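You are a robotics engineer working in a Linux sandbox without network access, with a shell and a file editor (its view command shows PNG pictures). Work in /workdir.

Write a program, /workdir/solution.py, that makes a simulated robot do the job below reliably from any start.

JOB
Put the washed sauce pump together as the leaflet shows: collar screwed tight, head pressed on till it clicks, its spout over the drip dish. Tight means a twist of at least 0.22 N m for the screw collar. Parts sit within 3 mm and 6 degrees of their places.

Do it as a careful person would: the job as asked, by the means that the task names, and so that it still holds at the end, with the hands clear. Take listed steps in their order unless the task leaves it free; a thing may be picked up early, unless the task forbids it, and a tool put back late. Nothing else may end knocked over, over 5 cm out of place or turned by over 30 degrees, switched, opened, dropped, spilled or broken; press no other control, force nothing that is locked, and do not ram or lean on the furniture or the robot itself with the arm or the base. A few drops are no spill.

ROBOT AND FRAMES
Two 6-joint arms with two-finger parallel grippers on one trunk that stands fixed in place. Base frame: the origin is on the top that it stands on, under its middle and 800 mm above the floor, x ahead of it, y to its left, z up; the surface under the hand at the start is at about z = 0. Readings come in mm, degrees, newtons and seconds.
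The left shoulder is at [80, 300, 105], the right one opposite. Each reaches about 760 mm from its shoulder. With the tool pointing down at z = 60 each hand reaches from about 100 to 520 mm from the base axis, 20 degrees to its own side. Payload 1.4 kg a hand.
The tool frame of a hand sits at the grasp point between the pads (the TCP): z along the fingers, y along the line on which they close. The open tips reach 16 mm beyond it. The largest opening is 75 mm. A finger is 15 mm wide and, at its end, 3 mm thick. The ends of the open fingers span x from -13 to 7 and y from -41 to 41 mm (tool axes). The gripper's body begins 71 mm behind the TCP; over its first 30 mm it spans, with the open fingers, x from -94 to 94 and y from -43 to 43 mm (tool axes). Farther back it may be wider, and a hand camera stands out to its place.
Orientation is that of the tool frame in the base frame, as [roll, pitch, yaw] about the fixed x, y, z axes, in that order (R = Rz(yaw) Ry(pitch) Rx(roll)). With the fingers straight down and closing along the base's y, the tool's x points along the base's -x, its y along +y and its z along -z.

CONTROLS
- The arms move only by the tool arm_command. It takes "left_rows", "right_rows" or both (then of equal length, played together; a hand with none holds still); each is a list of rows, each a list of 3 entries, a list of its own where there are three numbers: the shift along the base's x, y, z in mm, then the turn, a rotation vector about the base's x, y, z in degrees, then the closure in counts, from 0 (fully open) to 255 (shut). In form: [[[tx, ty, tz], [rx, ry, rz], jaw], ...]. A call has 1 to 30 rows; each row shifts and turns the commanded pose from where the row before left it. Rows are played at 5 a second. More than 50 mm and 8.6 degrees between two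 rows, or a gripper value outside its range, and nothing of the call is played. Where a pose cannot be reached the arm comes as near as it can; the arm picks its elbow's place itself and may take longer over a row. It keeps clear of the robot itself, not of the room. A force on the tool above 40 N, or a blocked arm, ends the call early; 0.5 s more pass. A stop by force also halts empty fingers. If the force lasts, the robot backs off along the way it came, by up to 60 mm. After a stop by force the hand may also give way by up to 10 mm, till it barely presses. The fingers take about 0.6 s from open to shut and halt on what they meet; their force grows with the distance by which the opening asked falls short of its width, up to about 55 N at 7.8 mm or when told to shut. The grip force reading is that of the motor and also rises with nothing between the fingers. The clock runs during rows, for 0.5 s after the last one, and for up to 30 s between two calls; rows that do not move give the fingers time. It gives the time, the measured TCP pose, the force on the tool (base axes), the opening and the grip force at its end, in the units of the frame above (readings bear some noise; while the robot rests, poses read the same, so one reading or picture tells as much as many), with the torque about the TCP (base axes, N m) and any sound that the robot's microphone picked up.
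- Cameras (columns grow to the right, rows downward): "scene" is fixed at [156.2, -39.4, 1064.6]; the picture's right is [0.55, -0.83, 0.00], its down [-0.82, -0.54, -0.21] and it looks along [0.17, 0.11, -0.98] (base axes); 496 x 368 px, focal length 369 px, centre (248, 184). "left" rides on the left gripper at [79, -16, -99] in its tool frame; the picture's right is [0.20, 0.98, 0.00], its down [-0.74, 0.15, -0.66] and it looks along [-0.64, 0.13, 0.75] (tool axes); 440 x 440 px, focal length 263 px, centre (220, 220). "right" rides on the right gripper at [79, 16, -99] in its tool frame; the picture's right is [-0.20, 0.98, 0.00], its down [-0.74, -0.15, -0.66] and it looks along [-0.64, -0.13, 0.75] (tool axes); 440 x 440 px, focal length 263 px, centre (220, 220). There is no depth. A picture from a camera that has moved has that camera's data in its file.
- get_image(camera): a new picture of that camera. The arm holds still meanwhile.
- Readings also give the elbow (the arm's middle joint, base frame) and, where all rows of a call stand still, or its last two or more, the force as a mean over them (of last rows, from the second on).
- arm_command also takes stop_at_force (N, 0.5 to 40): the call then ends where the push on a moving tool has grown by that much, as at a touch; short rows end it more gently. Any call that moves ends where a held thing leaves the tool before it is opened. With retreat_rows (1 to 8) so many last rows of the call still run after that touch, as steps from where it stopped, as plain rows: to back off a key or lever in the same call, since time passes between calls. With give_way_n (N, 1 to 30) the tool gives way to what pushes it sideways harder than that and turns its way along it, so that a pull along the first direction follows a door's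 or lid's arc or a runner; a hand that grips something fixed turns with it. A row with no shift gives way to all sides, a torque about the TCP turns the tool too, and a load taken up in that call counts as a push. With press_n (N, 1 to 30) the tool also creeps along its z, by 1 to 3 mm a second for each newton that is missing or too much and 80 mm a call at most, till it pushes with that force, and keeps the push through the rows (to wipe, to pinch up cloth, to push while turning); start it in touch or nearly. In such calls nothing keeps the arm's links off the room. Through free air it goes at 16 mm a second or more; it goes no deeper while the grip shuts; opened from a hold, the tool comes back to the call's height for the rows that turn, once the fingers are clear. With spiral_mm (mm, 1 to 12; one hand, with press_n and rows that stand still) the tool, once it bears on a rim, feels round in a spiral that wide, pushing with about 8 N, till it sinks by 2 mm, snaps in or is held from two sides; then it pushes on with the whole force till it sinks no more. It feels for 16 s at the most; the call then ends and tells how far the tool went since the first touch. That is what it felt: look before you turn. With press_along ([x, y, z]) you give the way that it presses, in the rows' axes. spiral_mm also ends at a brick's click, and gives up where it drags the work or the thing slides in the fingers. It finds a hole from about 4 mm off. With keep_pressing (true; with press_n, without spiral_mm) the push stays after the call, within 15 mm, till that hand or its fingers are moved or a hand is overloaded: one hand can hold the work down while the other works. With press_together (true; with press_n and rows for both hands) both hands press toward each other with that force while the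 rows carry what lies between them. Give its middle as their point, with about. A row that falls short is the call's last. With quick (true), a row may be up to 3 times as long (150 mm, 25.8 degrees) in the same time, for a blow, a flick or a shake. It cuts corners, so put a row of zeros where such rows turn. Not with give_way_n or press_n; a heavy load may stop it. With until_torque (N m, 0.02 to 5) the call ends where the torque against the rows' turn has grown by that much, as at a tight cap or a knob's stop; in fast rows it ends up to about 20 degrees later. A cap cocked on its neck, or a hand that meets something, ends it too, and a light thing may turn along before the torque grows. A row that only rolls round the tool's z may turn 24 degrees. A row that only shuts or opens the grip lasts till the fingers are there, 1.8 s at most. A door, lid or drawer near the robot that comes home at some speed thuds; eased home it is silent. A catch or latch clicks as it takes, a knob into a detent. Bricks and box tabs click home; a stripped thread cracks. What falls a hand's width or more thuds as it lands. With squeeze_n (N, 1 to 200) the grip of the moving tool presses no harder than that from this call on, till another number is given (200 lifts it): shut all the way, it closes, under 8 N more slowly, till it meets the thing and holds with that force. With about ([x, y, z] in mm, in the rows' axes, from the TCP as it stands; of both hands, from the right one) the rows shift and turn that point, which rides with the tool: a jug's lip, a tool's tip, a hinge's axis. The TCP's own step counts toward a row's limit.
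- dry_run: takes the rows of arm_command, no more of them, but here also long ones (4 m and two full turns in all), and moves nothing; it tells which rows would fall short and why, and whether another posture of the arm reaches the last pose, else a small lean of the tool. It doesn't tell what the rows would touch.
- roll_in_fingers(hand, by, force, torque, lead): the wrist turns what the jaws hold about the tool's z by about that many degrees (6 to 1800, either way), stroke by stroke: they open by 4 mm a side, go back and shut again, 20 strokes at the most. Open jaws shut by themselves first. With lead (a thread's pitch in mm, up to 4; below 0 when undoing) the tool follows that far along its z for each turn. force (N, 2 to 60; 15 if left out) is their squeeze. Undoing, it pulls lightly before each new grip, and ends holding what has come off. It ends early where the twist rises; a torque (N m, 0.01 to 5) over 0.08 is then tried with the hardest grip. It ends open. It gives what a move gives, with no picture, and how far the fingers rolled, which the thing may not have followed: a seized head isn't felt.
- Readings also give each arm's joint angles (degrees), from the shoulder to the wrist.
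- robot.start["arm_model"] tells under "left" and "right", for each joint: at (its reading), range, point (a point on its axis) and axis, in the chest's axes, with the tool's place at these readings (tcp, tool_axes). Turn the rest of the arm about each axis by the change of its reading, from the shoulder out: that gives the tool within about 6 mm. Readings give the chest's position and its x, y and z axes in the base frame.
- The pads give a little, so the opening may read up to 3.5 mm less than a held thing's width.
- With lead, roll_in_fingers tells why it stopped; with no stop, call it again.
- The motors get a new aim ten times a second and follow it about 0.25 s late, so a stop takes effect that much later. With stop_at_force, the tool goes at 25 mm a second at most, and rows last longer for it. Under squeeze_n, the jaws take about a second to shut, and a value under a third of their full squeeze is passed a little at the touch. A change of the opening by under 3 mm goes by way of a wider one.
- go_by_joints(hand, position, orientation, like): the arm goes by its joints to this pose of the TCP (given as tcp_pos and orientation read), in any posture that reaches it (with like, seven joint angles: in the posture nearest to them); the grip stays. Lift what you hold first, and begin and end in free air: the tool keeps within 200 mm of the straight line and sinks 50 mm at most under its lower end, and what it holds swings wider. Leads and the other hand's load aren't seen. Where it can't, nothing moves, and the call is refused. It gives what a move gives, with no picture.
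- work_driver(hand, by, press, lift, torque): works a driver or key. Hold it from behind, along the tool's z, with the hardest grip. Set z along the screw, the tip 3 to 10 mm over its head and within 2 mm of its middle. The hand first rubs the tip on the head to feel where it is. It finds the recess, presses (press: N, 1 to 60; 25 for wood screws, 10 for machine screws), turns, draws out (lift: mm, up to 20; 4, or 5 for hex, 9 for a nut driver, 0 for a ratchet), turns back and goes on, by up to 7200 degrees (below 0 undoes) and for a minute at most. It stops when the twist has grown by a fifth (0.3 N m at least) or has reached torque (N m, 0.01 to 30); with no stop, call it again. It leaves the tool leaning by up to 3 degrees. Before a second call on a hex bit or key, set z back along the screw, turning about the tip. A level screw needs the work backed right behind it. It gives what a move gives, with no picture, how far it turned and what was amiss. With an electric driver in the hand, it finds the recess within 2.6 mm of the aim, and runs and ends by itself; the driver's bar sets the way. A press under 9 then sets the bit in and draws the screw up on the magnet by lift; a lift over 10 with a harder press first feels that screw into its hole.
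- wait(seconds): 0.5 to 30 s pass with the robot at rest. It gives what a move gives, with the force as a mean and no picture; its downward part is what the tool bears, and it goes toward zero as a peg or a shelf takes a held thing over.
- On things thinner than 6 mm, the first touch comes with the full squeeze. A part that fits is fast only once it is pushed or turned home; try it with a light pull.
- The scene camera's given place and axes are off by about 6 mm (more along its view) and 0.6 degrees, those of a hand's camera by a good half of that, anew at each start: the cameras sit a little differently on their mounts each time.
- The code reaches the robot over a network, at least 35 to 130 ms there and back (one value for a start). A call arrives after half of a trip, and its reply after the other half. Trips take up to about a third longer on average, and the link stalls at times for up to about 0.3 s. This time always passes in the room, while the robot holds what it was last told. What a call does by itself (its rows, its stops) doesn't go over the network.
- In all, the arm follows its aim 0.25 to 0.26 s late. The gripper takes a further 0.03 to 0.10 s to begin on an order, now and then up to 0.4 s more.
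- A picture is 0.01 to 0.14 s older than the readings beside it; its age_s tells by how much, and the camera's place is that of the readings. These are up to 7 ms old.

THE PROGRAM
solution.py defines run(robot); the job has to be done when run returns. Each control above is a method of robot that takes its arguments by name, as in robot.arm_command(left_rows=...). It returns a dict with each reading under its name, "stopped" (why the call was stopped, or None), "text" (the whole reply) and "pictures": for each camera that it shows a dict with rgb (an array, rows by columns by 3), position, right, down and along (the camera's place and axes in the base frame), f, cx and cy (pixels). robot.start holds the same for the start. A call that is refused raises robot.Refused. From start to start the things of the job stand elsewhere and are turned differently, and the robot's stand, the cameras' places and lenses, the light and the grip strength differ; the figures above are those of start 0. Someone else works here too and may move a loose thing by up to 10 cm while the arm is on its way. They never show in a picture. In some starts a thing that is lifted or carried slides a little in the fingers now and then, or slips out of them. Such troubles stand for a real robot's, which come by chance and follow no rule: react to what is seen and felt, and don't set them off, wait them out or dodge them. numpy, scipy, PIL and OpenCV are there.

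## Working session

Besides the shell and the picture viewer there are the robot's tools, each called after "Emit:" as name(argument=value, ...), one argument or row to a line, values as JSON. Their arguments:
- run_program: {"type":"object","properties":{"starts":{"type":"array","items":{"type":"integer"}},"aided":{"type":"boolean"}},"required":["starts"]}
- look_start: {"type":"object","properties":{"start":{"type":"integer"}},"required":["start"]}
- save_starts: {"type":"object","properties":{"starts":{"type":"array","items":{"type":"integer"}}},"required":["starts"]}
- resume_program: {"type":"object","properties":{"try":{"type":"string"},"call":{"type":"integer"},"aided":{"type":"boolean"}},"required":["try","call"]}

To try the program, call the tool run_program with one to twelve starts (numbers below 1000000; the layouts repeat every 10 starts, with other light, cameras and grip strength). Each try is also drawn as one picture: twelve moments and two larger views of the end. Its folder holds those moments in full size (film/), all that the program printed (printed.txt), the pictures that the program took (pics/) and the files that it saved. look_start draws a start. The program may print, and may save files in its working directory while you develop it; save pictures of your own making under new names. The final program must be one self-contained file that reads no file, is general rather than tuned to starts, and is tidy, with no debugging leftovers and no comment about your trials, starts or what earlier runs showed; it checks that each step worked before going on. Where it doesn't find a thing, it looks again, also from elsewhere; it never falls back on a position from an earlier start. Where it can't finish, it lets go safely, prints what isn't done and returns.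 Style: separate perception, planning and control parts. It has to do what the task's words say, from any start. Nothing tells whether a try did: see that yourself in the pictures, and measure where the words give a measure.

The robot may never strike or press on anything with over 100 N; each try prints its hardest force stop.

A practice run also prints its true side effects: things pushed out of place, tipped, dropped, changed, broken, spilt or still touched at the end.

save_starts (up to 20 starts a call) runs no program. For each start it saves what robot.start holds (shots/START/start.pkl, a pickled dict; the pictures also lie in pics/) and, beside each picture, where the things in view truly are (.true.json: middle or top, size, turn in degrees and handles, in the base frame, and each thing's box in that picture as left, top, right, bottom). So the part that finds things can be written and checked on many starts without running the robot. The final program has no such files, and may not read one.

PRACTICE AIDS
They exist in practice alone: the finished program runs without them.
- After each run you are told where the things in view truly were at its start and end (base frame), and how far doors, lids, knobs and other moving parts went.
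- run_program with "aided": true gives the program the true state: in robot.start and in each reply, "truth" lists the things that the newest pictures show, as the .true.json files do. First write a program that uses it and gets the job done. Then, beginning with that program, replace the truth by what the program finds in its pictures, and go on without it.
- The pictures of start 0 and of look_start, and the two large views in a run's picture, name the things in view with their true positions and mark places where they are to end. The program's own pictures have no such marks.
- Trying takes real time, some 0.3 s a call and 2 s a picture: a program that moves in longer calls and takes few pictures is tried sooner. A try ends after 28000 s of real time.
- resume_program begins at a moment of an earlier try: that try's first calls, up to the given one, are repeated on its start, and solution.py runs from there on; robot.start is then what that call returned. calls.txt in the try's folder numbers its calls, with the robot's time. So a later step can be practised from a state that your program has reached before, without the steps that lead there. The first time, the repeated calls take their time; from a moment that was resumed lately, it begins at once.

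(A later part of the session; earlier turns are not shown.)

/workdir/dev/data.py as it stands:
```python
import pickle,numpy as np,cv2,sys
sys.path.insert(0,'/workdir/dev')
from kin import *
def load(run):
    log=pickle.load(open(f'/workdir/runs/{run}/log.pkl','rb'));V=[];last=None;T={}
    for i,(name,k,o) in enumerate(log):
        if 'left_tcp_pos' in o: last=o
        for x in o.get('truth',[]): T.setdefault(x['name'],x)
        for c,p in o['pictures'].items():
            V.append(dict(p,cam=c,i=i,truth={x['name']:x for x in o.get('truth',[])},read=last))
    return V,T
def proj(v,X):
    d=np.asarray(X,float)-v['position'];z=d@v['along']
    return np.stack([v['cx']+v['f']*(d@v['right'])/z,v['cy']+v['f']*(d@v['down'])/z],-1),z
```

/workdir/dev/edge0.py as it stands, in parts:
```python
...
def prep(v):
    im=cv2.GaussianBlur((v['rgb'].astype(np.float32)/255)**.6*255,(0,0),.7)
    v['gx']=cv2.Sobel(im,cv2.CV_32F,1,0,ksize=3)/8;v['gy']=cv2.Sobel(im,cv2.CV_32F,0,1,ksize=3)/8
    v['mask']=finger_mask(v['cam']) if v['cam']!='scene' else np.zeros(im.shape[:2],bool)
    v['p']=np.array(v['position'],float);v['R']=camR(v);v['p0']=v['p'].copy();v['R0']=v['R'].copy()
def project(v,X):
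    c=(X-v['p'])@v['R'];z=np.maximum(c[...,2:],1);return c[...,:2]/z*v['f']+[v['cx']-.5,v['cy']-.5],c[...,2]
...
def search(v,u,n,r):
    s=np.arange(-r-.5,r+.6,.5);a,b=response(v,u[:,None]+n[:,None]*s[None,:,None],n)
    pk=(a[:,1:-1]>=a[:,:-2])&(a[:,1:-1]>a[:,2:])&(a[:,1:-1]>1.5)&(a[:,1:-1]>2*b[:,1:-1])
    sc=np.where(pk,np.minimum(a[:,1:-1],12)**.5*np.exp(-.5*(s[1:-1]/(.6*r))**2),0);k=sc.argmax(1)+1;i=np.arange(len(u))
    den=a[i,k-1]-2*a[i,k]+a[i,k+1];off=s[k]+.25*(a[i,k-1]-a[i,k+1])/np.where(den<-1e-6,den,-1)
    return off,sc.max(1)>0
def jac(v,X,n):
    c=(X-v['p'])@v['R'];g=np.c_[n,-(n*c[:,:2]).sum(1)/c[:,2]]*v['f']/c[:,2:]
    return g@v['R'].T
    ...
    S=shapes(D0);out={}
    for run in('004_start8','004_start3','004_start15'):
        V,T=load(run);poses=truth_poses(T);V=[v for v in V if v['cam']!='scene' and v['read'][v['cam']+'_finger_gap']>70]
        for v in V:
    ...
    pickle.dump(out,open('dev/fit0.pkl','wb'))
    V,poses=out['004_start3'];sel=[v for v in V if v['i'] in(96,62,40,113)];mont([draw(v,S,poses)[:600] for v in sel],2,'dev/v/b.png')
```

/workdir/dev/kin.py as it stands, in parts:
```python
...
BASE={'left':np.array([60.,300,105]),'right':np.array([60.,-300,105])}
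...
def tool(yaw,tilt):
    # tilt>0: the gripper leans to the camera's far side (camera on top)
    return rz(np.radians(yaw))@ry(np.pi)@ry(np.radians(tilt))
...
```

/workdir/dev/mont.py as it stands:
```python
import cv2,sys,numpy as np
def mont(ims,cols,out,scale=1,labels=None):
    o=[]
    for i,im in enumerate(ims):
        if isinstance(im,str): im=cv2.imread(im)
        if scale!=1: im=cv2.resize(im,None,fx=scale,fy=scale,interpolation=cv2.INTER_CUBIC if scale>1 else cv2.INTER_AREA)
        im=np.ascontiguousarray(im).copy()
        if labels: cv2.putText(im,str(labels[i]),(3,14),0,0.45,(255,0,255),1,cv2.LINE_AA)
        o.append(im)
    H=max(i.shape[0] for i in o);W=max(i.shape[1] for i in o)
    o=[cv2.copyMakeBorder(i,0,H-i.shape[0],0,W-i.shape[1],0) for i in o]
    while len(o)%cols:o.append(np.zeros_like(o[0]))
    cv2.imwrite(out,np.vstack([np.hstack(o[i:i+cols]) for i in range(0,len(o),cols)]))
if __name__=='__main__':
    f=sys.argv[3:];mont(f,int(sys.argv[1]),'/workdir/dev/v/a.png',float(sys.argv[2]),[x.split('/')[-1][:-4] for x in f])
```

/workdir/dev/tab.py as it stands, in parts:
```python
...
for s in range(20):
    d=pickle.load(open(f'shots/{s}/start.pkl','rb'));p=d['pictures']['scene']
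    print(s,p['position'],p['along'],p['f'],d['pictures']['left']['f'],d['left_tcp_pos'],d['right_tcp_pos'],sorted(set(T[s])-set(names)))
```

```bash
cd /workdir; d=$(ls -d runs/*start8 | tail -1); sed 's/  */ /g; s/\[ /[/g' $d/out.txt | head -84
```

```text
still cmd [0. 0. 0.] at [-0.3 2. 0.4] dq [0.2 0.5 -0.6 0.5 0.3 -0. ] F [1.3, -0.2, 0.7] 
still cmd [0. 0. 0.] at [-0.3 2. 0.4] dq [0.2 0.5 -0.6 0.5 0.3 -0. ] F [-0.4, -0.5, 0.9] 
step cmd [1. 0. 0.] at [0.3 1.7 0.6] dq [0.1 0.4 -0.6 0.5 0.3 0.1] F [-1.1, -0.1, -0.7] 
step cmd [2. 0. 0.] at [0.6 1.3 0.6] dq [0.3 0.2 -0.5 0.6 0.2 0.2] F [0.4, -0.7, 0.3] 
step cmd [3. 0. 0.] at [2. -0.4 0.4] dq [0. 0.2 -0.4 0.6 0.1 0.1] F [-0.4, 0.1, 0.5] 
step cmd [4. 0. 0.] at [2.4 -0.1 0. ] dq [0.2 0.1 -0.2 0.6 -0. 0.2] F [0.1, 0.7, 1.5] 
step cmd [5. 0. 0.] at [2.7 0.2 0.1] dq [0.3 0. -0.1 0.6 -0.1 0.4] F [-0.9, 0.4, -0.4] 
step cmd [4. 0. 0.] at [2.5 0.3 0.1] dq [0.2 0.1 -0.2 0.6 -0.1 0.2] F [-0.9, -0.3, 0.0] 
step cmd [3. 0. 0.] at [2.7 0.1 0. ] dq [0. 0.3 -0.4 0.4 0.1 0.1] F [-1.2, 0.3, -1.3] 
step cmd [2. 0. 0.] at [2. 0.9 -0.2] dq [0.1 0.4 -0.5 0.4 0.1 0. ] F [0.3, 0.9, 0.1] 
step cmd [1. 0. 0.] at [2.1 0.7 -0.1] dq [-0.2 0.6 -0.6 0.3 0.3 -0.1] F [0.6, 0.0, -0.1] 
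step cmd [0. 0. 0.] at [1.8 0.8 0. ] dq [-0.2 0.6 -0.6 0.3 0.3 -0.2] F [0.9, 0.7, -0.4] 
step cmd [-1. 0. 0.] at [1.1 0.3 1.2] dq [-0.4 0.5 -0.7 0.3 0.4 -0.4] F [0.2, 0.0, 0.6] 
step cmd [-2. 0. 0.] at [0.1 0.8 0.5] dq [-0.3 0.7 -0.6 0.2 0.4 -0.3] F [1.0, 0.4, 0.0] 
step cmd [-1. 0. 0.] at [0.1 0.8 0.5] dq [-0.2 0.5 -0.5 0.2 0.3 -0.2] F [1.1, 0.4, 1.2] 
step cmd [0. 0. 0.] at [0. 0.1 -0.5] dq [-0.1 0.2 -0.2 0.3 0.2 -0. ] F [1.3, 1.3, 1.0] 
step cmd [0. 1. 0.] at [0. 0.4 -0.6] dq [-0.2 0.2 -0.1 0.3 0.4 -0.2] F [-0.6, -0.7, -0.8] 
step cmd [0. 2. 0.] at [-0.1 0.6 -0.5] dq [-0.4 0.1 -0. 0.3 0.4 -0.3] F [-3.0, -1.6, -3.6] 
step cmd [0. 3. 0.] at [-0.2 1.6 -0.8] dq [-0.4 0.1 -0.1 0.4 0.4 -0.3] F [0.0, -0.1, -1.2] 
step cmd [0. 4. 0.] at [-0.4 3.6 0.3] dq [-0.1 0.2 -0.3 0.4 0.3 -0.2] F [0.8, -1.6, 0.2] 
step cmd [0. 5. 0.] at [-0.5 4.5 -0.2] dq [-0.2 0.3 -0.2 0.4 0.3 -0.3] F [0.0, -1.2, -1.0] 
step cmd [0. 4. 0.] at [-0.6 4.4 -0.1] dq [-0. 0.3 -0.3 0.4 0.2 -0.1] F [0.8, -0.7, -0.8] 
step cmd [0. 3. 0.] at [0.2 3.4 -0.3] dq [-0. 0.4 -0.4 0.4 0.2 0.1] F [1.2, 1.6, 0.2] 
step cmd [0. 2. 0.] at [0.6 2.6 0.2] dq [-0. 0.4 -0.4 0.3 0.1 0. ] F [0.6, 0.6, 0.8] 
step cmd [0. 1. 0.] at [1.3 1.7 0.1] dq [-0.1 0.5 -0.5 0.3 0.1 -0. ] F [-0.8, 0.8, 0.6] 
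step cmd [0. 0. 0.] at [1.3 1.7 0.1] dq [0.1 0.6 -0.6 0.3 -0.1 0.2] F [-0.3, 0.7, -0.3] 
step cmd [0. -1. 0.] at [1.4 0.2 1.4] dq [-0. 0.5 -0.7 0.2 0. 0.1] F [1.2, 2.3, 2.6] 
step cmd [0. -2. 0.] at [1.4 -0.4 0.8] dq [0.1 0.6 -0.6 0.2 -0.1 0.2] F [-0.2, 1.0, 0.5] 
step cmd [0. -1. 0.] at [0.7 0.3 0.7] dq [0.1 0.5 -0.5 0.2 -0.1 0.1] F [-0.5, -0.2, 0.6] 
step cmd [0. 0. 0.] at [0.8 0.2 0.7] dq [-0.1 0.2 -0.4 0.3 0.1 -0. ] F [0.4, -0.2, 0.4] 
step cmd [0. 0. 1.] at [0.2 0.1 0.7] dq [-0.1 0.2 -0.2 0.1 0.1 -0. ] F [0.0, -0.7, -1.0] 
step cmd [0. 0. 2.] at [0.2 0.5 2.1] dq [-0. 0.3 -0.3 0.1 0.1 -0. ] F [0.2, -0.4, -0.9] 
step cmd [0. 0. 3.] at [0.9 -0.2 2.6] dq [-0.2 0.2 -0.1 0. 0.1 -0. ] F [-2.2, -0.5, -2.7] 
step cmd [0. 0. 4.] at [0.5 -0.2 4.2] dq [-0.1 0.1 -0.2 0.1 0.1 -0. ] F [-0.9, -0.6, -1.0] 
step cmd [0. 0. 5.] at [0. -0.6 5.5] dq [-0.1 -0. -0.1 0.2 0.1 -0. ] F [-1.5, -1.5, -4.3] 
step cmd [0. 0. 4.] at [0. -0.3 5.3] dq [-0.1 0.2 -0.5 0.4 0.1 -0. ] F [-0.5, -0.3, -0.4] 
step cmd [0. 0. 3.] at [0.2 0.5 4.7] dq [-0. 0.3 -0.7 0.4 0. -0. ] F [1.2, -0.7, 1.3] 
step cmd [0. 0. 2.] at [0.2 -0.3 3.6] dq [-0.1 0.4 -0.8 0.6 0.1 -0. ] F [0.6, 0.7, 1.2] 
step cmd [0. 0. 1.] at [0.2 -0.3 3.6] dq [-0.1 0.5 -1.1 0.8 0.1 -0. ] F [0.5, 0.4, 0.9] 
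step cmd [0. 0. 0.] at [0.5 -0.1 1.5] dq [-0.1 0.4 -0.9 0.7 0.1 -0. ] F [-0.3, 1.5, 1.2] 
step cmd [0. 0. -1.] at [0.4 -0.1 -0.8] dq [-0.1 0.5 -0.6 0.6 0.1 -0. ] F [0.4, 0.5, 1.4] 
step cmd [0. 0. -2.] at [0.3 -0.4 -1.5] dq [-0.1 0.4 -0.5 0.5 0.1 -0. ] F [0.6, 1.2, 0.5] 
step cmd [0. 0. -1.] at [0. -0.1 -1.4] dq [-0. 0.3 -0.2 0.3 0.1 -0. ] F [0.1, -1.0, 0.1] 
step cmd [0. 0. 0.] at [-0.1 0.3 -0.7] dq [-0. 0.2 -0.1 0.2 0.1 -0. ] F [-0.5, -1.4, -0.7] 
away cmd [10. 6. 0.] at [8.3 3.9 -1.9] dq [-0.2 -0.2 0.4 0.4 0.1 0. ] F [-0.9, 0.9, -0.1] 
back cmd [0. 0. 0.] at [3.2 -0.5 0.9] dq [-0.6 0.4 -0.5 -0. 0.3 -0.3] F [2.2, 1.3, 4.0] 
dither cmd [0. 0. -0.] at [-0.1 0.2 0.3] dq [0.2 0.2 -0.4 0.4 -0.2 -0. ] F [0.5, -0.1, -0.3] 
away cmd [-8. 8. 6.] at [-7.6 8. 6.1] dq [-0.1 -0. -0. -0. 0.2 -0.3] F [0.0, -0.4, -1.5] 
back cmd [0. 0. 0.] at [-0.3 0.4 -0.2] dq [0.3 0.3 -0.3 0.4 -0.4 0.3] F [1.0, 3.2, 2.2] 
dither cmd [0. 0. -0.] at [0.3 -0.7 -0.1] dq [-0.3 -0.1 -0. 0.1 0.3 -0.2] F [-0.5, 0.5, -1.0] 
away cmd [0. -10. -8.] at [0. -10. -7.4] dq [-0.1 0.3 -0.4 0.4 0.1 0. ] F [0.6, 0.6, 1.2] 
back cmd [0. 0. 0.] at [-0.3 -1.5 -1.9] dq [-0.4 -0.4 0.7 -0.3 0.4 -0.4] F [-0.7, -2.0, -3.0] 
dither cmd [0. 0. -0.] at [0.1 0. -0.2] dq [-0.1 0.1 -0.1 0.2 0.1 -0.1] F [0.4, 0.3, 0.7] 
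away cmd [6. 6. 10.] at [6.5 5.5 8.9] dq [-0.3 -0.3 0.6 -0.4 0.2 -0.2] F [-1.2, -0.4, -1.5] 
back cmd [0. 0. 0.] at [1.3 -0.1 0.4] dq [-0.3 0.3 -0.4 0.2 0.2 -0.1] F [1.9, 2.3, 3.8] 
dither cmd [0. 0. -0.] at [0.2 -0.4 0.7] dq [-0.1 0.2 -0.5 0.5 0. -0. ] F [0.8, -0.7, -0.8] 
press cmd [0. 0. 10.] at [-1.1 0.7 13. ] dq [0.4 -0.3 -0.2 0.4 -0.6 0.4] F [0.4, 0.3, 0.6] 
press cmd [0. 0. 8.] at [0.1 0.8 11.1] dq [0.2 -0.2 -0.5 0.5 -0.5 0.2] F [0.6, 0.2, 0.9] 
press cmd [0. 0. 6.] at [0.4 0. 8.9] dq [0.1 -0.3 -0.3 0.4 -0.4 0.1] F [0.0, 0.0, 2.1] 
press cmd [0. 0. 4.] at [0.1 -0.4 7.4] dq [0.1 -0.4 -0.2 0.4 -0.4 0.1] F [-0.2, -0.1, 0.9] 
press cmd [0. 0. 2.] at [-0.1 -0.5 4.8] dq [0.1 -0.3 -0.1 0.4 -0.4 0.1] F [0.1, 0.5, 0.4] 
press cmd [0. 0. 0.] at [-0.1 -0.8 3.3] dq [0.1 -0.4 -0.2 0.5 -0.4 0.1] F [0.0, 0.1, 0.3] 
press cmd [0. 0. -2.] at [0.1 0.1 1. ] dq [0.1 -0.2 -0.4 0.4 -0.4 0.1] F [0.4, -0.1, 0.4] 
press cmd [0. 0. -4.] at [0.5 0.4 -0.9] dq [0.2 -0.2 -0.4 0.4 -0.4 0.1] F [-0.2, -0.5, 1.5] 
press cmd [0. 0. -6.] at [-0.1 0.7 -3.3] dq [0.2 -0.1 -0.5 0.5 -0.4 0.2] F [0.2, 1.0, 0.3] 
press cmd [0. 0. -8.] at [0.6 0.4 -4.1] dq [0.1 -0.2 -0.6 0.7 -0.4 0.1] F [0.4, 0.2, -0.1] 
press cmd [0. 0. -10.] at [0.3 0.1 -6.2] dq [0.1 -0.3 -0.5 0.6 -0.4 0.1] F [0.7, -0.4, 1.0] 
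press cmd [0. 0. -12.] at [0.3 0.3 -6.2] dq [0.1 -0.4 -0.8 1. -0.4 0.1] F [0.3, 0.0, 1.5] 
press cmd [0. 0. -14.] at [0.4 1. -6.2] dq [0.2 -0.6 -1. 1.2 -0.4 0.2] F [-0.2, -0.1, 1.8] 
press cmd [0. 0. -16.] at [0.2 1.2 -6.4] dq [0.2 -0.8 -1.1 1.4 -0.4 0.2] F [0.0, -0.3, 3.4] 
press cmd [0. 0. -18.] at [0.7 1.4 -6.6] dq [0.2 -1. -1.3 1.5 -0.4 0.2] F [0.2, -0.9, 4.3] 
press cmd [0. 0. -20.] at [0.7 1.6 -6.6] dq [0.2 -1.2 -1.2 1.6 -0.4 0.2] F [-0.9, -1.1, 4.3] 
press cmd [0. 0. -14.] at [1.2 1.3 -6.5] dq [0.1 -0.8 -0.5 0.4 -0.3 0.1] F [-1.5, -1.0, 0.7] 
press cmd [0. 0. -8.] at [-0.6 0. -6.1] dq [0.2 -0.3 0.1 -0. -0.3 0.1] F [-0.1, -1.0, -0.3] 
press cmd [0. 0. 0.] at [-1.8 -1.5 -3.1] dq [0.2 0.1 0.3 0.1 -0.3 -0. ] F [-0.2, -0.2, 0.0] 
press cmd [0. 0. 10.] at [-0.6 -1. 6.2] dq [0.1 0.4 0.3 -0.1 -0.3 -0. ] F [-0.8, -0.1, -0.4] 
touch cmd [0. 0. -25.] at [1. 1.7 -6.1] dq [0.1 -1.3 -2.6 3.6 -0.3 0.1] F [0.9, 0.5, -0.8] stopped in row 2 (right hand): the force on the tool changed by as much as was asked; the commanded pose now lies on the row's line, as far along as the tool got
after cmd [0. 0. -20.] at [-0.3 0. -3.8] dq [0.1 -0.9 -2.8 4.2 -0.3 -0. ] F [-0.7, -1.3, -0.3] 
after cmd [0. 0. -15.] at [0. -0.8 -0.1] dq [-0. -0.5 -3.1 4.4 -0.2 -0. ] F [-1.7, -1.1, -2.5] 
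after cmd [0. 0. -10.] at [-0.6 0.2 4.6] dq [0.2 -0.5 -3.2 4.4 -0.3 -0. ] F [-0.3, -0.6, -3.6] 
t: 83.8
left_tcp_pos: [397.2, 296.4, 125.6]
left_orientation: [-179.8, -1.5, -180.0]
left_wrist_force: [-0.6, -0.1, -0.3]
```

```bash
cd /workdir
cat > dev/fing.py <<'E'
from edge0 import *
from mont import mont
np.set_printoptions(precision=1,suppress=True,linewidth=170)
V=[]
def add(p,h,gap,key):
    s=1 if h=='left' else -1;v=dict(p,cam=h);prep(v);v['mask'][:]=0
    v['p']=np.array([79,-16.*s,-99]);u,_,w=np.linalg.svd(np.array([[.203*s,.979,0],[-.739,.153*s,-.656],[-.642,.133*s,.755]]).T);v['R']=u@w;v['p0']=v['p'].copy();v['R0']=v['R'].copy();v['gap']=gap;v['key']=key;V.append(v)
for s in range(20):
    d=pickle.load(open(f'shots/{s}/start.pkl','rb'))
    for h in BASE: add(d['pictures'][h],h,75,(s,h))
for run,s in(('004_start8',8),('004_start3',3)):
    W=load(run)[0]
    for h in BASE:
        for v in [v for v in W if v['cam']==h][-4:]: add({k:v[k] for k in('rgb','position','right','down','along','f','cx','cy')},h,v['read'][h+'_finger_gap'],(s,h))
X0=np.array([[-46,0,-42],[-8,0,13],[5,0,13.5],[6,2.5,12],[6,8,-11],[9,22,-55.]]);E=[(0,1,20),(1,2,4),(3,4,9),(4,5,16)]
def pts(Xv,gap):
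    P=[];T=[];A=[]
    for sg in(1,-1):
        for a,b,n in E:
            if a<2 and gap<20: continue
            for t in np.linspace(.15,.85,n):
                M=np.diag([1,sg,1.]);P.append(M@(Xv[a]*(1-t)+Xv[b]*t+[0,gap/2,0]));T.append(M@(Xv[b]-Xv[a]));J=np.zeros((3,18));J[:,3*a:3*a+3]=M*(1-t);J[:,3*b:3*b+3]=M*t;A.append(J)
    return np.array(P),np.array(T),np.array(A)
keys=sorted({v['key'] for v in V});Xv=X0.copy()
for r in (14,12,10,8,6,5,4,3,3,2,2):
    N=18+6*len(keys);H=np.zeros((N,N));b=np.zeros(N);res=[]
    for v in V:
        X,T,A=pts(Xv,v['gap']);u=project(v,X)[0];t=project(v,X+T*.01)[0]-u;n=np.c_[-t[:,1],t[:,0]]/np.linalg.norm(t,axis=1)[:,None]
        off,ok=search(v,u,n,r);g=jac(v,X,n);J=np.zeros((len(X),N));J[:,:18]=np.einsum('ni,nij->nj',g,A);k=18+6*keys.index(v['key']);J[:,k:k+6]=-np.c_[g,np.cross(X-v['p'],g)]
        w=ok/(1+(off/(.3*r))**2);H+=J.T@(J*w[:,None]);b+=J.T@(w*off);res.append(off[ok])
    W=np.diag([1/4]*3+[1/.005**2]*3)
    for k,key in enumerate(keys):
        v=[v for v in V if v['key']==key][0];sl=slice(18+6*k,24+6*k);H[sl,sl]+=W;b[sl]+=W@np.r_[v['p0']-v['p'],Rot.from_matrix(v['R0']@v['R'].T).as_rotvec()]
    w=np.full((6,3),.3);w[:3,1]=1e4;w[[0,5],2]=100;H[:18,:18]+=np.diag(w.ravel());b[:18]+=w.ravel()*(X0-Xv).ravel()
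    d=np.linalg.solve(H,b);Xv+=d[:18].reshape(6,3)
    for v in V: x=d[18+6*keys.index(v['key']):][:6];v['p']=v['p']+x[:3];v['R']=Rot.from_rotvec(x[3:]).as_matrix()@v['R']
print(np.median(np.abs(np.concatenate(res))),Xv);M=np.array([v['p']-v['p0'] for v in V[:40]]);print(M.mean(0),M.std(0),[(v['key'],v['p']-v['p0']) for v in V[40::4]])
ims=[]
for v in (V[40],V[46]):
    im=cv2.resize((255*(v['rgb'][...,::-1]/255)**.6).astype(np.uint8),None,fx=3,fy=3,interpolation=cv2.INTER_CUBIC)
    for p in project(v,pts(Xv,v['gap'])[0])[0]: cv2.circle(im,tuple((((p+.5)*3-.5)*16).astype(int)),18,(0,255,0),-1,cv2.LINE_AA,4)
    ims.append(im[480:950,300:1080])
mont(ims,2,'dev/v/b.png')
E
python3 dev/fing.py
```

```text
0.3472058840809331 [[-47.2   0.  -42. ]
 [ -8.6  -0.   15.7]
 [  4.6  -0.   17.2]
 [  6.9   2.7  12.1]
 [  7.9   6.3 -12.3]
 [  8.6  23.2 -55. ]]
[-0.  -0.1 -0.2] [2.6 1.9 2.9] [((8, 'left'), array([-0.1, -0.8,  3. ])), ((8, 'right'), array([ 0. , -3. ,  3.9])), ((3, 'left'), array([ 3.4, -3.1, -5.5])), ((3, 'right'), array([ 0.1, -0.8, -3.8]))]
```

View /workdir/dev/v/b.png

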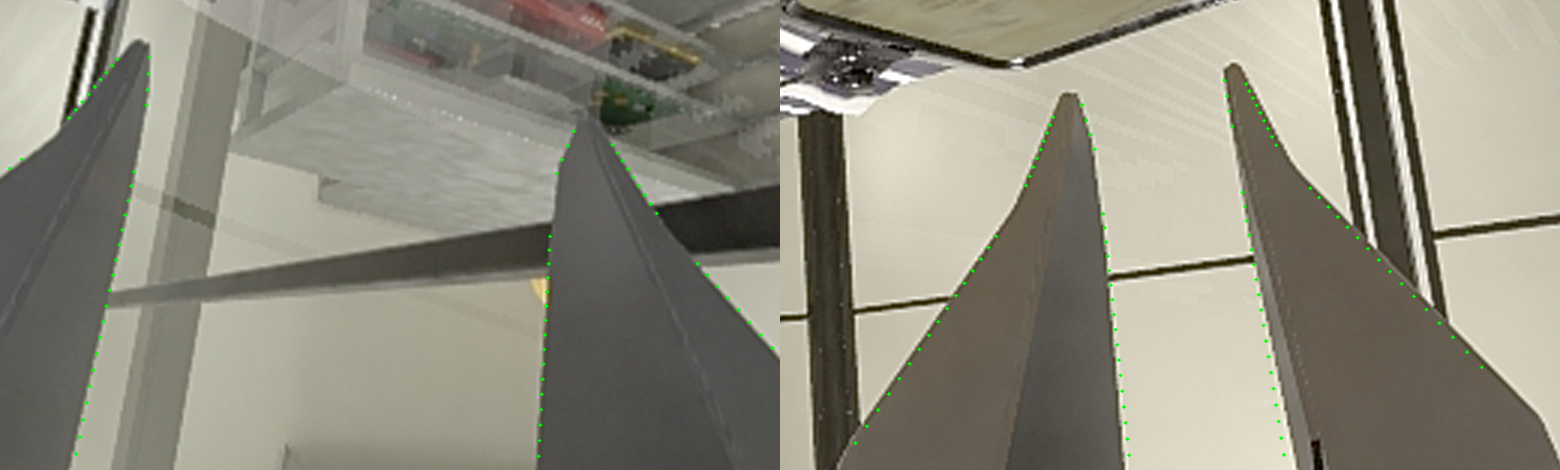

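```bash
cd /workdir; sed -i 's/w\[:3,1\]=1e4/w[1:3,1]=1e4/; s/if a<2 and gap<20/if a<2 and gap<40/; s/(1,2,4),(3,4,9)/(1,2,4),(2,3,3),(3,4,9)/' dev/fing.py; python3 dev/fing.py | head -7
mkdir -p dev/src; cat > dev/src/10_base.py <<'E'
"""Puts the sauce pump together: dish, lid, barrel, ball, spring, piston, collar, head.

Lengths are in mm and angles in radians, unless a name or a comment says degrees.
"""
import copy
from dataclasses import dataclass

import cv2
import numpy as np
from scipy.spatial.transform import Rotation

cv2.setNumThreads(1)
rad, norm = np.radians, np.linalg.norm
UP = np.array([0.0, 0.0, 1.0])
HANDS = ("left", "right")


class Trouble(Exception):
    """A step did not work out."""


# =====================================================================================
# Geometry
# =====================================================================================

def spin(axis, angle):
    """Rotation matrices about the x (0), y (1) or z (2) axis."""
    angle = np.asarray(angle, float)
    i, j = (axis + 1) % 3, (axis + 2) % 3
    R = np.zeros(angle.shape + (3, 3))
    R[..., axis, axis] = 1
    R[..., i, i] = R[..., j, j] = np.cos(angle)
    R[..., j, i] = np.sin(angle)
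    R[..., i, j] = -R[..., j, i]
    return R


def exp(vector):
    return Rotation.from_rotvec(vector).as_matrix()


def log(R):
    return Rotation.from_matrix(R).as_rotvec()


def unit(v):
    return v / np.maximum(norm(v, axis=-1, keepdims=True), 1e-9)


def skew(v):
    return np.array([[0, -v[2], v[1]], [v[2], 0, -v[0]], [-v[1], v[0], 0]])


def wrap(angle, period=2 * np.pi):
    return (angle + period / 2) % period - period / 2


def swing(a, b):
    """The shortest rotation that takes direction a to direction b."""
    axis = np.cross(a, b)
    return exp(unit(axis) * np.arctan2(norm(axis), a @ b))


class Pose:
    """A rigid motion, or an array of them."""

    def __init__(self, p=(0, 0, 0), R=np.eye(3)):
        self.p, self.R = np.asarray(p, float), np.asarray(R, float)

    def __matmul__(self, other):
        return Pose(self.p + (self.R @ other.p[..., None])[..., 0], self.R @ other.R)

    def __getitem__(self, i):
        return Pose(self.p[i], self.R[i])

    def __call__(self, points):
        return np.asarray(points, float) @ self.R.T + self.p

    def local(self, points):
        return (points - self.p) @ self.R

    def inv(self):
        back = np.swapaxes(self.R, -1, -2)
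        return Pose(-(back @ self.p[..., None])[..., 0], back)

    def moved(self, shift):
        return Pose(self.p + shift, self.R)

    def nudged(self, twist):
        return Pose(self.p + twist[:3], exp(twist[3:]) @ self.R)

    def twist_from(self, other):
        return np.r_[self.p - other.p, log(self.R @ other.R.T)]

    @property
    def axis(self):
        return self.R[..., 2]

    @property
    def yaw(self):
        return np.arctan2(self.R[1, 0], self.R[0, 0])


def standing(x, y, z, yaw=0.0):
    return Pose((x, y, z), spin(2, yaw))


def carry_twist(arm):
    """Turns a twist about one point into the same twist about a point `arm` away."""
    A = np.eye(6)
    A[:3, 3:] = -skew(arm)
    return A


def spread(shift, turn_degrees):
    """Covariance of a pose, from standard deviations along and about the axes."""
    return np.diag(np.r_[np.ones(3) * shift, np.ones(3) * rad(turn_degrees)] ** 2)


# =====================================================================================
# The arms: joints count from an upright upper arm, right-handed about z, y, y, y, z, x
# =====================================================================================

ARM_BASE = {"left": np.array([60.0, 300, 105]), "right": np.array([60.0, -300, 105])}
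JOINT_AXES = (2, 1, 1, 1, 2, 0)
LINKS = np.array([[20, 0, 0], [0, 0, 264], [245, 0, 60], [74, 0, 0], [0, 0, 0], [166.25, 0, -44]])
JOINT_LOW = rad([-148, -88, -66, -88, -88, -118])
JOINT_HIGH = rad([148, 118, 85, 88, 88, 118])
FULL_OPENING = 75.0


def camera_mount(hand):
    side = 1 if hand == "left" else -1
    right, along = unit(np.array([[0.203 * side, 0.979, 0], [-0.642, 0.133 * side, 0.755]]))
    down = unit(np.cross(along, right))
    return Pose((79, -16 * side, -99), np.c_[np.cross(down, along), down, along])


MOUNT = {hand: camera_mount(hand) for hand in HANDS}


def chain(hand, q, links=LINKS):
    """The joints' points and axes, and the pose of the tool."""
    q = np.asarray(q)
    p, R = np.broadcast_to(ARM_BASE[hand], q.shape[:-1] + (3,)), np.eye(3)
    points, axes = [], []
    for j, axis in enumerate(JOINT_AXES):
        R = R @ spin(axis, q[..., j])
        points.append(p)
        axes.append(R[..., axis])
        p = p + R @ links[j]
    return np.stack(points, -2), np.stack(axes, -2), Pose(p, R @ spin(1, np.pi / 2))


def forward(hand, q):
    return chain(hand, q)[2]


def inverse(hand, tool):
    """Joint angles for tool poses, and their room to the nearest limit (below 0: out of reach)."""
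    wrist = tool.p - tool.R @ np.array([-LINKS[5, 2], 0, LINKS[5, 0]]) - ARM_BASE[hand]
    turn = np.arctan2(wrist[..., 1], wrist[..., 0])
    M = spin(2, -turn) @ tool.R @ spin(1, -np.pi / 2)
    pitch = np.arctan2(-M[..., 2, 0], M[..., 0, 0])
    out = np.hypot(wrist[..., 0], wrist[..., 1]) - LINKS[0, 0] - LINKS[3, 0] * np.cos(pitch)
    up = wrist[..., 2] + LINKS[3, 0] * np.sin(pitch)
    upper, fore = LINKS[1, 2], norm(LINKS[2])
    bend = np.arccos(np.clip((out ** 2 + up ** 2 - upper ** 2 - fore ** 2) / (2 * upper * fore), -1, 1))
    shoulder = np.arctan2(out, up) - np.arctan2(fore * np.sin(bend), upper + fore * np.cos(bend))
    elbow = bend - np.arctan2(LINKS[2, 0], LINKS[2, 2])
    q = np.stack([turn, shoulder, elbow, pitch - shoulder - elbow, np.arcsin(np.clip(M[..., 1, 0], -1, 1)),
                  np.arctan2(-M[..., 1, 2], M[..., 1, 1])], -1)
    return q, np.minimum(q - JOINT_LOW, JOINT_HIGH - q).min(-1)


def gravity_torques(points, axes, tool):
    """What the arm's own weight asks of each joint, in N m."""
    centres = np.array([(points[1] + points[2]) / 2, (points[2] + points[3]) / 2, (points[3] + points[4]) / 2,
                        points[4], points[4] + 75 * tool.axis])
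    weights = np.array([14.4, 9.6, 4.6, 3.9, 6.9])
    moments = [weights[max(j - 1, 0):] @ (centres[max(j - 1, 0):] - points[j]) for j in range(6)]
    return (np.cross(moments, -UP) * axes).sum(1) / 1000


def tool_axes(heading, lean):
    """Fingers down, the camera behind them as seen along `heading`; a lean below 0 lowers the camera."""
    return spin(2, heading) @ spin(1, np.pi + np.asarray(lean))


def read_joints(reply, hand):
    """Joint angles from the tool's pose, which is read more finely than they are."""
    R = Rotation.from_euler("xyz", reply[hand + "_orientation"], degrees=True).as_matrix()
    return inverse(hand, Pose(reply[hand + "_tcp_pos"], R))[0]

E
```

```text
0.28788704833238166 [[-53.    1.7 -42. ]
 [-10.4  -0.   13.7]
 [  7.3   0.   18.6]
 [  6.3   2.9  14.6]
 [  7.3   6.7 -11.5]
 [  8.4  23.5 -55. ]]
[ 0.2 -0.1 -0.4] [2.7 1.9 2.9] [((8, 'left'), array([ 0.1, -0.9,  2.8])), ((8, 'right'), array([ 0.2, -2.8,  3.9])), ((3, 'left'), array([ 3.7, -3.5, -5.8])), ((3, 'right'), array([ 0.3, -0.7, -3.9]))]
```

```bash
cd /workdir; ls -la . dev dev/src runs; cat dev/src/10_base.py
```

```text
.:
total 40
drwxr-xr-x  7 agent agent 4096 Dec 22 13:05 .
drwxr-xr-x 22 root  root  4096 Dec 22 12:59 ..
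drwxr-xr-x  4 agent agent 4096 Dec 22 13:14 dev
drwxr-xr-x  2 agent agent 4096 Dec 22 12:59 pics
drwxr-xr-x  8 agent agent 4096 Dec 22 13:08 runs
drwxr-xr-x 22 agent agent 4096 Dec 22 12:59 shots
-rw-r--r--  1 agent agent 4683 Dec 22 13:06 solution.py
drwxr-xr-x  3 agent agent 4096 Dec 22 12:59 start0

dev:
total 92
drwxr-xr-x 4 agent agent  4096 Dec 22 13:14 .
drwxr-xr-x 7 agent agent  4096 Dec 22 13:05 ..
-rw-r--r-- 1 agent agent  3115 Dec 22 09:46 ba.py
-rw-r--r-- 1 agent agent   640 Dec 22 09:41 data.py
-rw-r--r-- 1 agent agent 10159 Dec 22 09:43 edge0.py
-rw-r--r-- 1 agent agent  1364 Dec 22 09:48 err.py
-rw-r--r-- 1 agent agent  2909 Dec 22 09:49 err2.py
-rw-r--r-- 1 agent agent  1007 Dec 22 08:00 exp1.py
-rw-r--r-- 1 agent agent  2379 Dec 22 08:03 exp2.py
-rw-r--r-- 1 agent agent  1340 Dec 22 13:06 exp3.py
-rw-r--r-- 1 agent agent  1657 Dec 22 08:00 exp_base.py
-rw-r--r-- 1 agent agent  2901 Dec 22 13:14 fing.py
-rw-r--r-- 1 agent agent  1028 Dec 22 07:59 k0.py
-rw-r--r-- 1 agent agent  2414 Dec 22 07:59 kin.py
-rw-r--r-- 1 agent agent    92 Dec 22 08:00 mk.sh
-rw-r--r-- 1 agent agent   858 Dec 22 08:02 mont.py
-rw-r--r-- 1 agent agent  1320 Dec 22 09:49 ortho.py
drwxr-xr-x 2 agent agent  4096 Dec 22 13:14 src
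-rw-r--r-- 1 agent agent  1567 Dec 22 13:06 stiff.py
-rw-r--r-- 1 agent agent   822 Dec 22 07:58 tab.py
drwxr-xr-x 2 agent agent  4096 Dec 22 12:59 v

dev/src:
total 16
drwxr-xr-x 2 agent agent 4096 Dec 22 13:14 .
drwxr-xr-x 4 agent agent 4096 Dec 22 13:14 ..
-rw-r--r-- 1 agent agent 6613 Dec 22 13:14 10_base.py

runs:
total 32
drwxr-xr-x 8 agent agent 4096 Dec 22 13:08 .
drwxr-xr-x 7 agent agent 4096 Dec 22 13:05 ..
drwxr-xr-x 3 agent agent 4096 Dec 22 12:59 002_start1
drwxr-xr-x 2 agent agent 4096 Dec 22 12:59 003_start8
drwxr-xr-x 2 agent agent 4096 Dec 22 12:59 004_start15
drwxr-xr-x 2 agent agent 4096 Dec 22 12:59 004_start3
drwxr-xr-x 2 agent agent 4096 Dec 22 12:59 004_start8
drwxr-xr-x 4 agent agent 4096 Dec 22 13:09 005_start8
"""Puts the sauce pump together: dish, lid, barrel, ball, spring, piston, collar, head.

Lengths are in mm and angles in radians, unless a name or a comment says degrees.
"""
import copy
from dataclasses import dataclass

import cv2
import numpy as np
from scipy.spatial.transform import Rotation

cv2.setNumThreads(1)
rad, norm = np.radians, np.linalg.norm
UP = np.array([0.0, 0.0, 1.0])
HANDS = ("left", "right")


class Trouble(Exception):
    """A step did not work out."""


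# =====================================================================================
# Geometry
# =====================================================================================

def spin(axis, angle):
    """Rotation matrices about the x (0), y (1) or z (2) axis."""
    angle = np.asarray(angle, float)
    i, j = (axis + 1) % 3, (axis + 2) % 3
    R = np.zeros(angle.shape + (3, 3))
    R[..., axis, axis] = 1
    R[..., i, i] = R[..., j, j] = np.cos(angle)
    R[..., j, i] = np.sin(angle)
    R[..., i, j] = -R[..., j, i]
    return R


def exp(vector):
    return Rotation.from_rotvec(vector).as_matrix()


def log(R):
    return Rotation.from_matrix(R).as_rotvec()


def unit(v):
    return v / np.maximum(norm(v, axis=-1, keepdims=True), 1e-9)


def skew(v):
    return np.array([[0, -v[2], v[1]], [v[2], 0, -v[0]], [-v[1], v[0], 0]])


def wrap(angle, period=2 * np.pi):
    return (angle + period / 2) % period - period / 2


def swing(a, b):
    """The shortest rotation that takes direction a to direction b."""
    axis = np.cross(a, b)
    return exp(unit(axis) * np.arctan2(norm(axis), a @ b))


class Pose:
    """A rigid motion, or an array of them."""

    def __init__(self, p=(0, 0, 0), R=np.eye(3)):
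        self.p, self.R = np.asarray(p, float), np.asarray(R, float)

    def __matmul__(self, other):
        return Pose(self.p + (self.R @ other.p[..., None])[..., 0], self.R @ other.R)

    def __getitem__(self, i):
        return Pose(self.p[i], self.R[i])

    def __call__(self, points):
        return np.asarray(points, float) @ self.R.T + self.p

    def local(self, points):
        return (points - self.p) @ self.R

    def inv(self):
        back = np.swapaxes(self.R, -1, -2)
        return Pose(-(back @ self.p[..., None])[..., 0], back)

    def moved(self, shift):
        return Pose(self.p + shift, self.R)

    def nudged(self, twist):
        return Pose(self.p + twist[:3], exp(twist[3:]) @ self.R)

    def twist_from(self, other):
        return np.r_[self.p - other.p, log(self.R @ other.R.T)]

    @property
    def axis(self):
        return self.R[..., 2]

    @property
    def yaw(self):
        return np.arctan2(self.R[1, 0], self.R[0, 0])


def standing(x, y, z, yaw=0.0):
    return Pose((x, y, z), spin(2, yaw))


def carry_twist(arm):
    """Turns a twist about one point into the same twist about a point `arm` away."""
    A = np.eye(6)
    A[:3, 3:] = -skew(arm)
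    return A


def spread(shift, turn_degrees):
    """Covariance of a pose, from standard deviations along and about the axes."""
    return np.diag(np.r_[np.ones(3) * shift, np.ones(3) * rad(turn_degrees)] ** 2)


# =====================================================================================
# The arms: joints count from an upright upper arm, right-handed about z, y, y, y, z, x
# =====================================================================================

ARM_BASE = {"left": np.array([60.0, 300, 105]), "right": np.array([60.0, -300, 105])}
JOINT_AXES = (2, 1, 1, 1, 2, 0)
LINKS = np.array([[20, 0, 0], [0, 0, 264], [245, 0, 60], [74, 0, 0], [0, 0, 0], [166.25, 0, -44]])
JOINT_LOW = rad([-148, -88, -66, -88, -88, -118])
JOINT_HIGH = rad([148, 118, 85, 88, 88, 118])
FULL_OPENING = 75.0


def camera_mount(hand):
    side = 1 if hand == "left" else -1
    right, along = unit(np.array([[0.203 * side, 0.979, 0], [-0.642, 0.133 * side, 0.755]]))
    down = unit(np.cross(along, right))
    return Pose((79, -16 * side, -99), np.c_[np.cross(down, along), down, along])


MOUNT = {hand: camera_mount(hand) for hand in HANDS}


def chain(hand, q, links=LINKS):
    """The joints' points and axes, and the pose of the tool."""
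    q = np.asarray(q)
    p, R = np.broadcast_to(ARM_BASE[hand], q.shape[:-1] + (3,)), np.eye(3)
    points, axes = [], []
    for j, axis in enumerate(JOINT_AXES):
        R = R @ spin(axis, q[..., j])
        points.append(p)
        axes.append(R[..., axis])
        p = p + R @ links[j]
    return np.stack(points, -2), np.stack(axes, -2), Pose(p, R @ spin(1, np.pi / 2))


def forward(hand, q):
    return chain(hand, q)[2]


def inverse(hand, tool):
    """Joint angles for tool poses, and their room to the nearest limit (below 0: out of reach)."""
    wrist = tool.p - tool.R @ np.array([-LINKS[5, 2], 0, LINKS[5, 0]]) - ARM_BASE[hand]
    turn = np.arctan2(wrist[..., 1], wrist[..., 0])
    M = spin(2, -turn) @ tool.R @ spin(1, -np.pi / 2)
    pitch = np.arctan2(-M[..., 2, 0], M[..., 0, 0])
    out = np.hypot(wrist[..., 0], wrist[..., 1]) - LINKS[0, 0] - LINKS[3, 0] * np.cos(pitch)
    up = wrist[..., 2] + LINKS[3, 0] * np.sin(pitch)
    upper, fore = LINKS[1, 2], norm(LINKS[2])
    bend = np.arccos(np.clip((out ** 2 + up ** 2 - upper ** 2 - fore ** 2) / (2 * upper * fore), -1, 1))
    shoulder = np.arctan2(out, up) - np.arctan2(fore * np.sin(bend), upper + fore * np.cos(bend))
    elbow = bend - np.arctan2(LINKS[2, 0], LINKS[2, 2])
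    q = np.stack([turn, shoulder, elbow, pitch - shoulder - elbow, np.arcsin(np.clip(M[..., 1, 0], -1, 1)),
                  np.arctan2(-M[..., 1, 2], M[..., 1, 1])], -1)
    return q, np.minimum(q - JOINT_LOW, JOINT_HIGH - q).min(-1)


def gravity_torques(points, axes, tool):
    """What the arm's own weight asks of each joint, in N m."""
    centres = np.array([(points[1] + points[2]) / 2, (points[2] + points[3]) / 2, (points[3] + points[4]) / 2,
                        points[4], points[4] + 75 * tool.axis])
    weights = np.array([14.4, 9.6, 4.6, 3.9, 6.9])
    moments = [weights[max(j - 1, 0):] @ (centres[max(j - 1, 0):] - points[j]) for j in range(6)]
    return (np.cross(moments, -UP) * axes).sum(1) / 1000


def tool_axes(heading, lean):
    """Fingers down, the camera behind them as seen along `heading`; a lean below 0 lowers the camera."""
    return spin(2, heading) @ spin(1, np.pi + np.asarray(lean))


def read_joints(reply, hand):
    """Joint angles from the tool's pose, which is read more finely than they are."""
    R = Rotation.from_euler("xyz", reply[hand + "_orientation"], degrees=True).as_matrix()
    return inverse(hand, Pose(reply[hand + "_tcp_pos"], R))[0]
```

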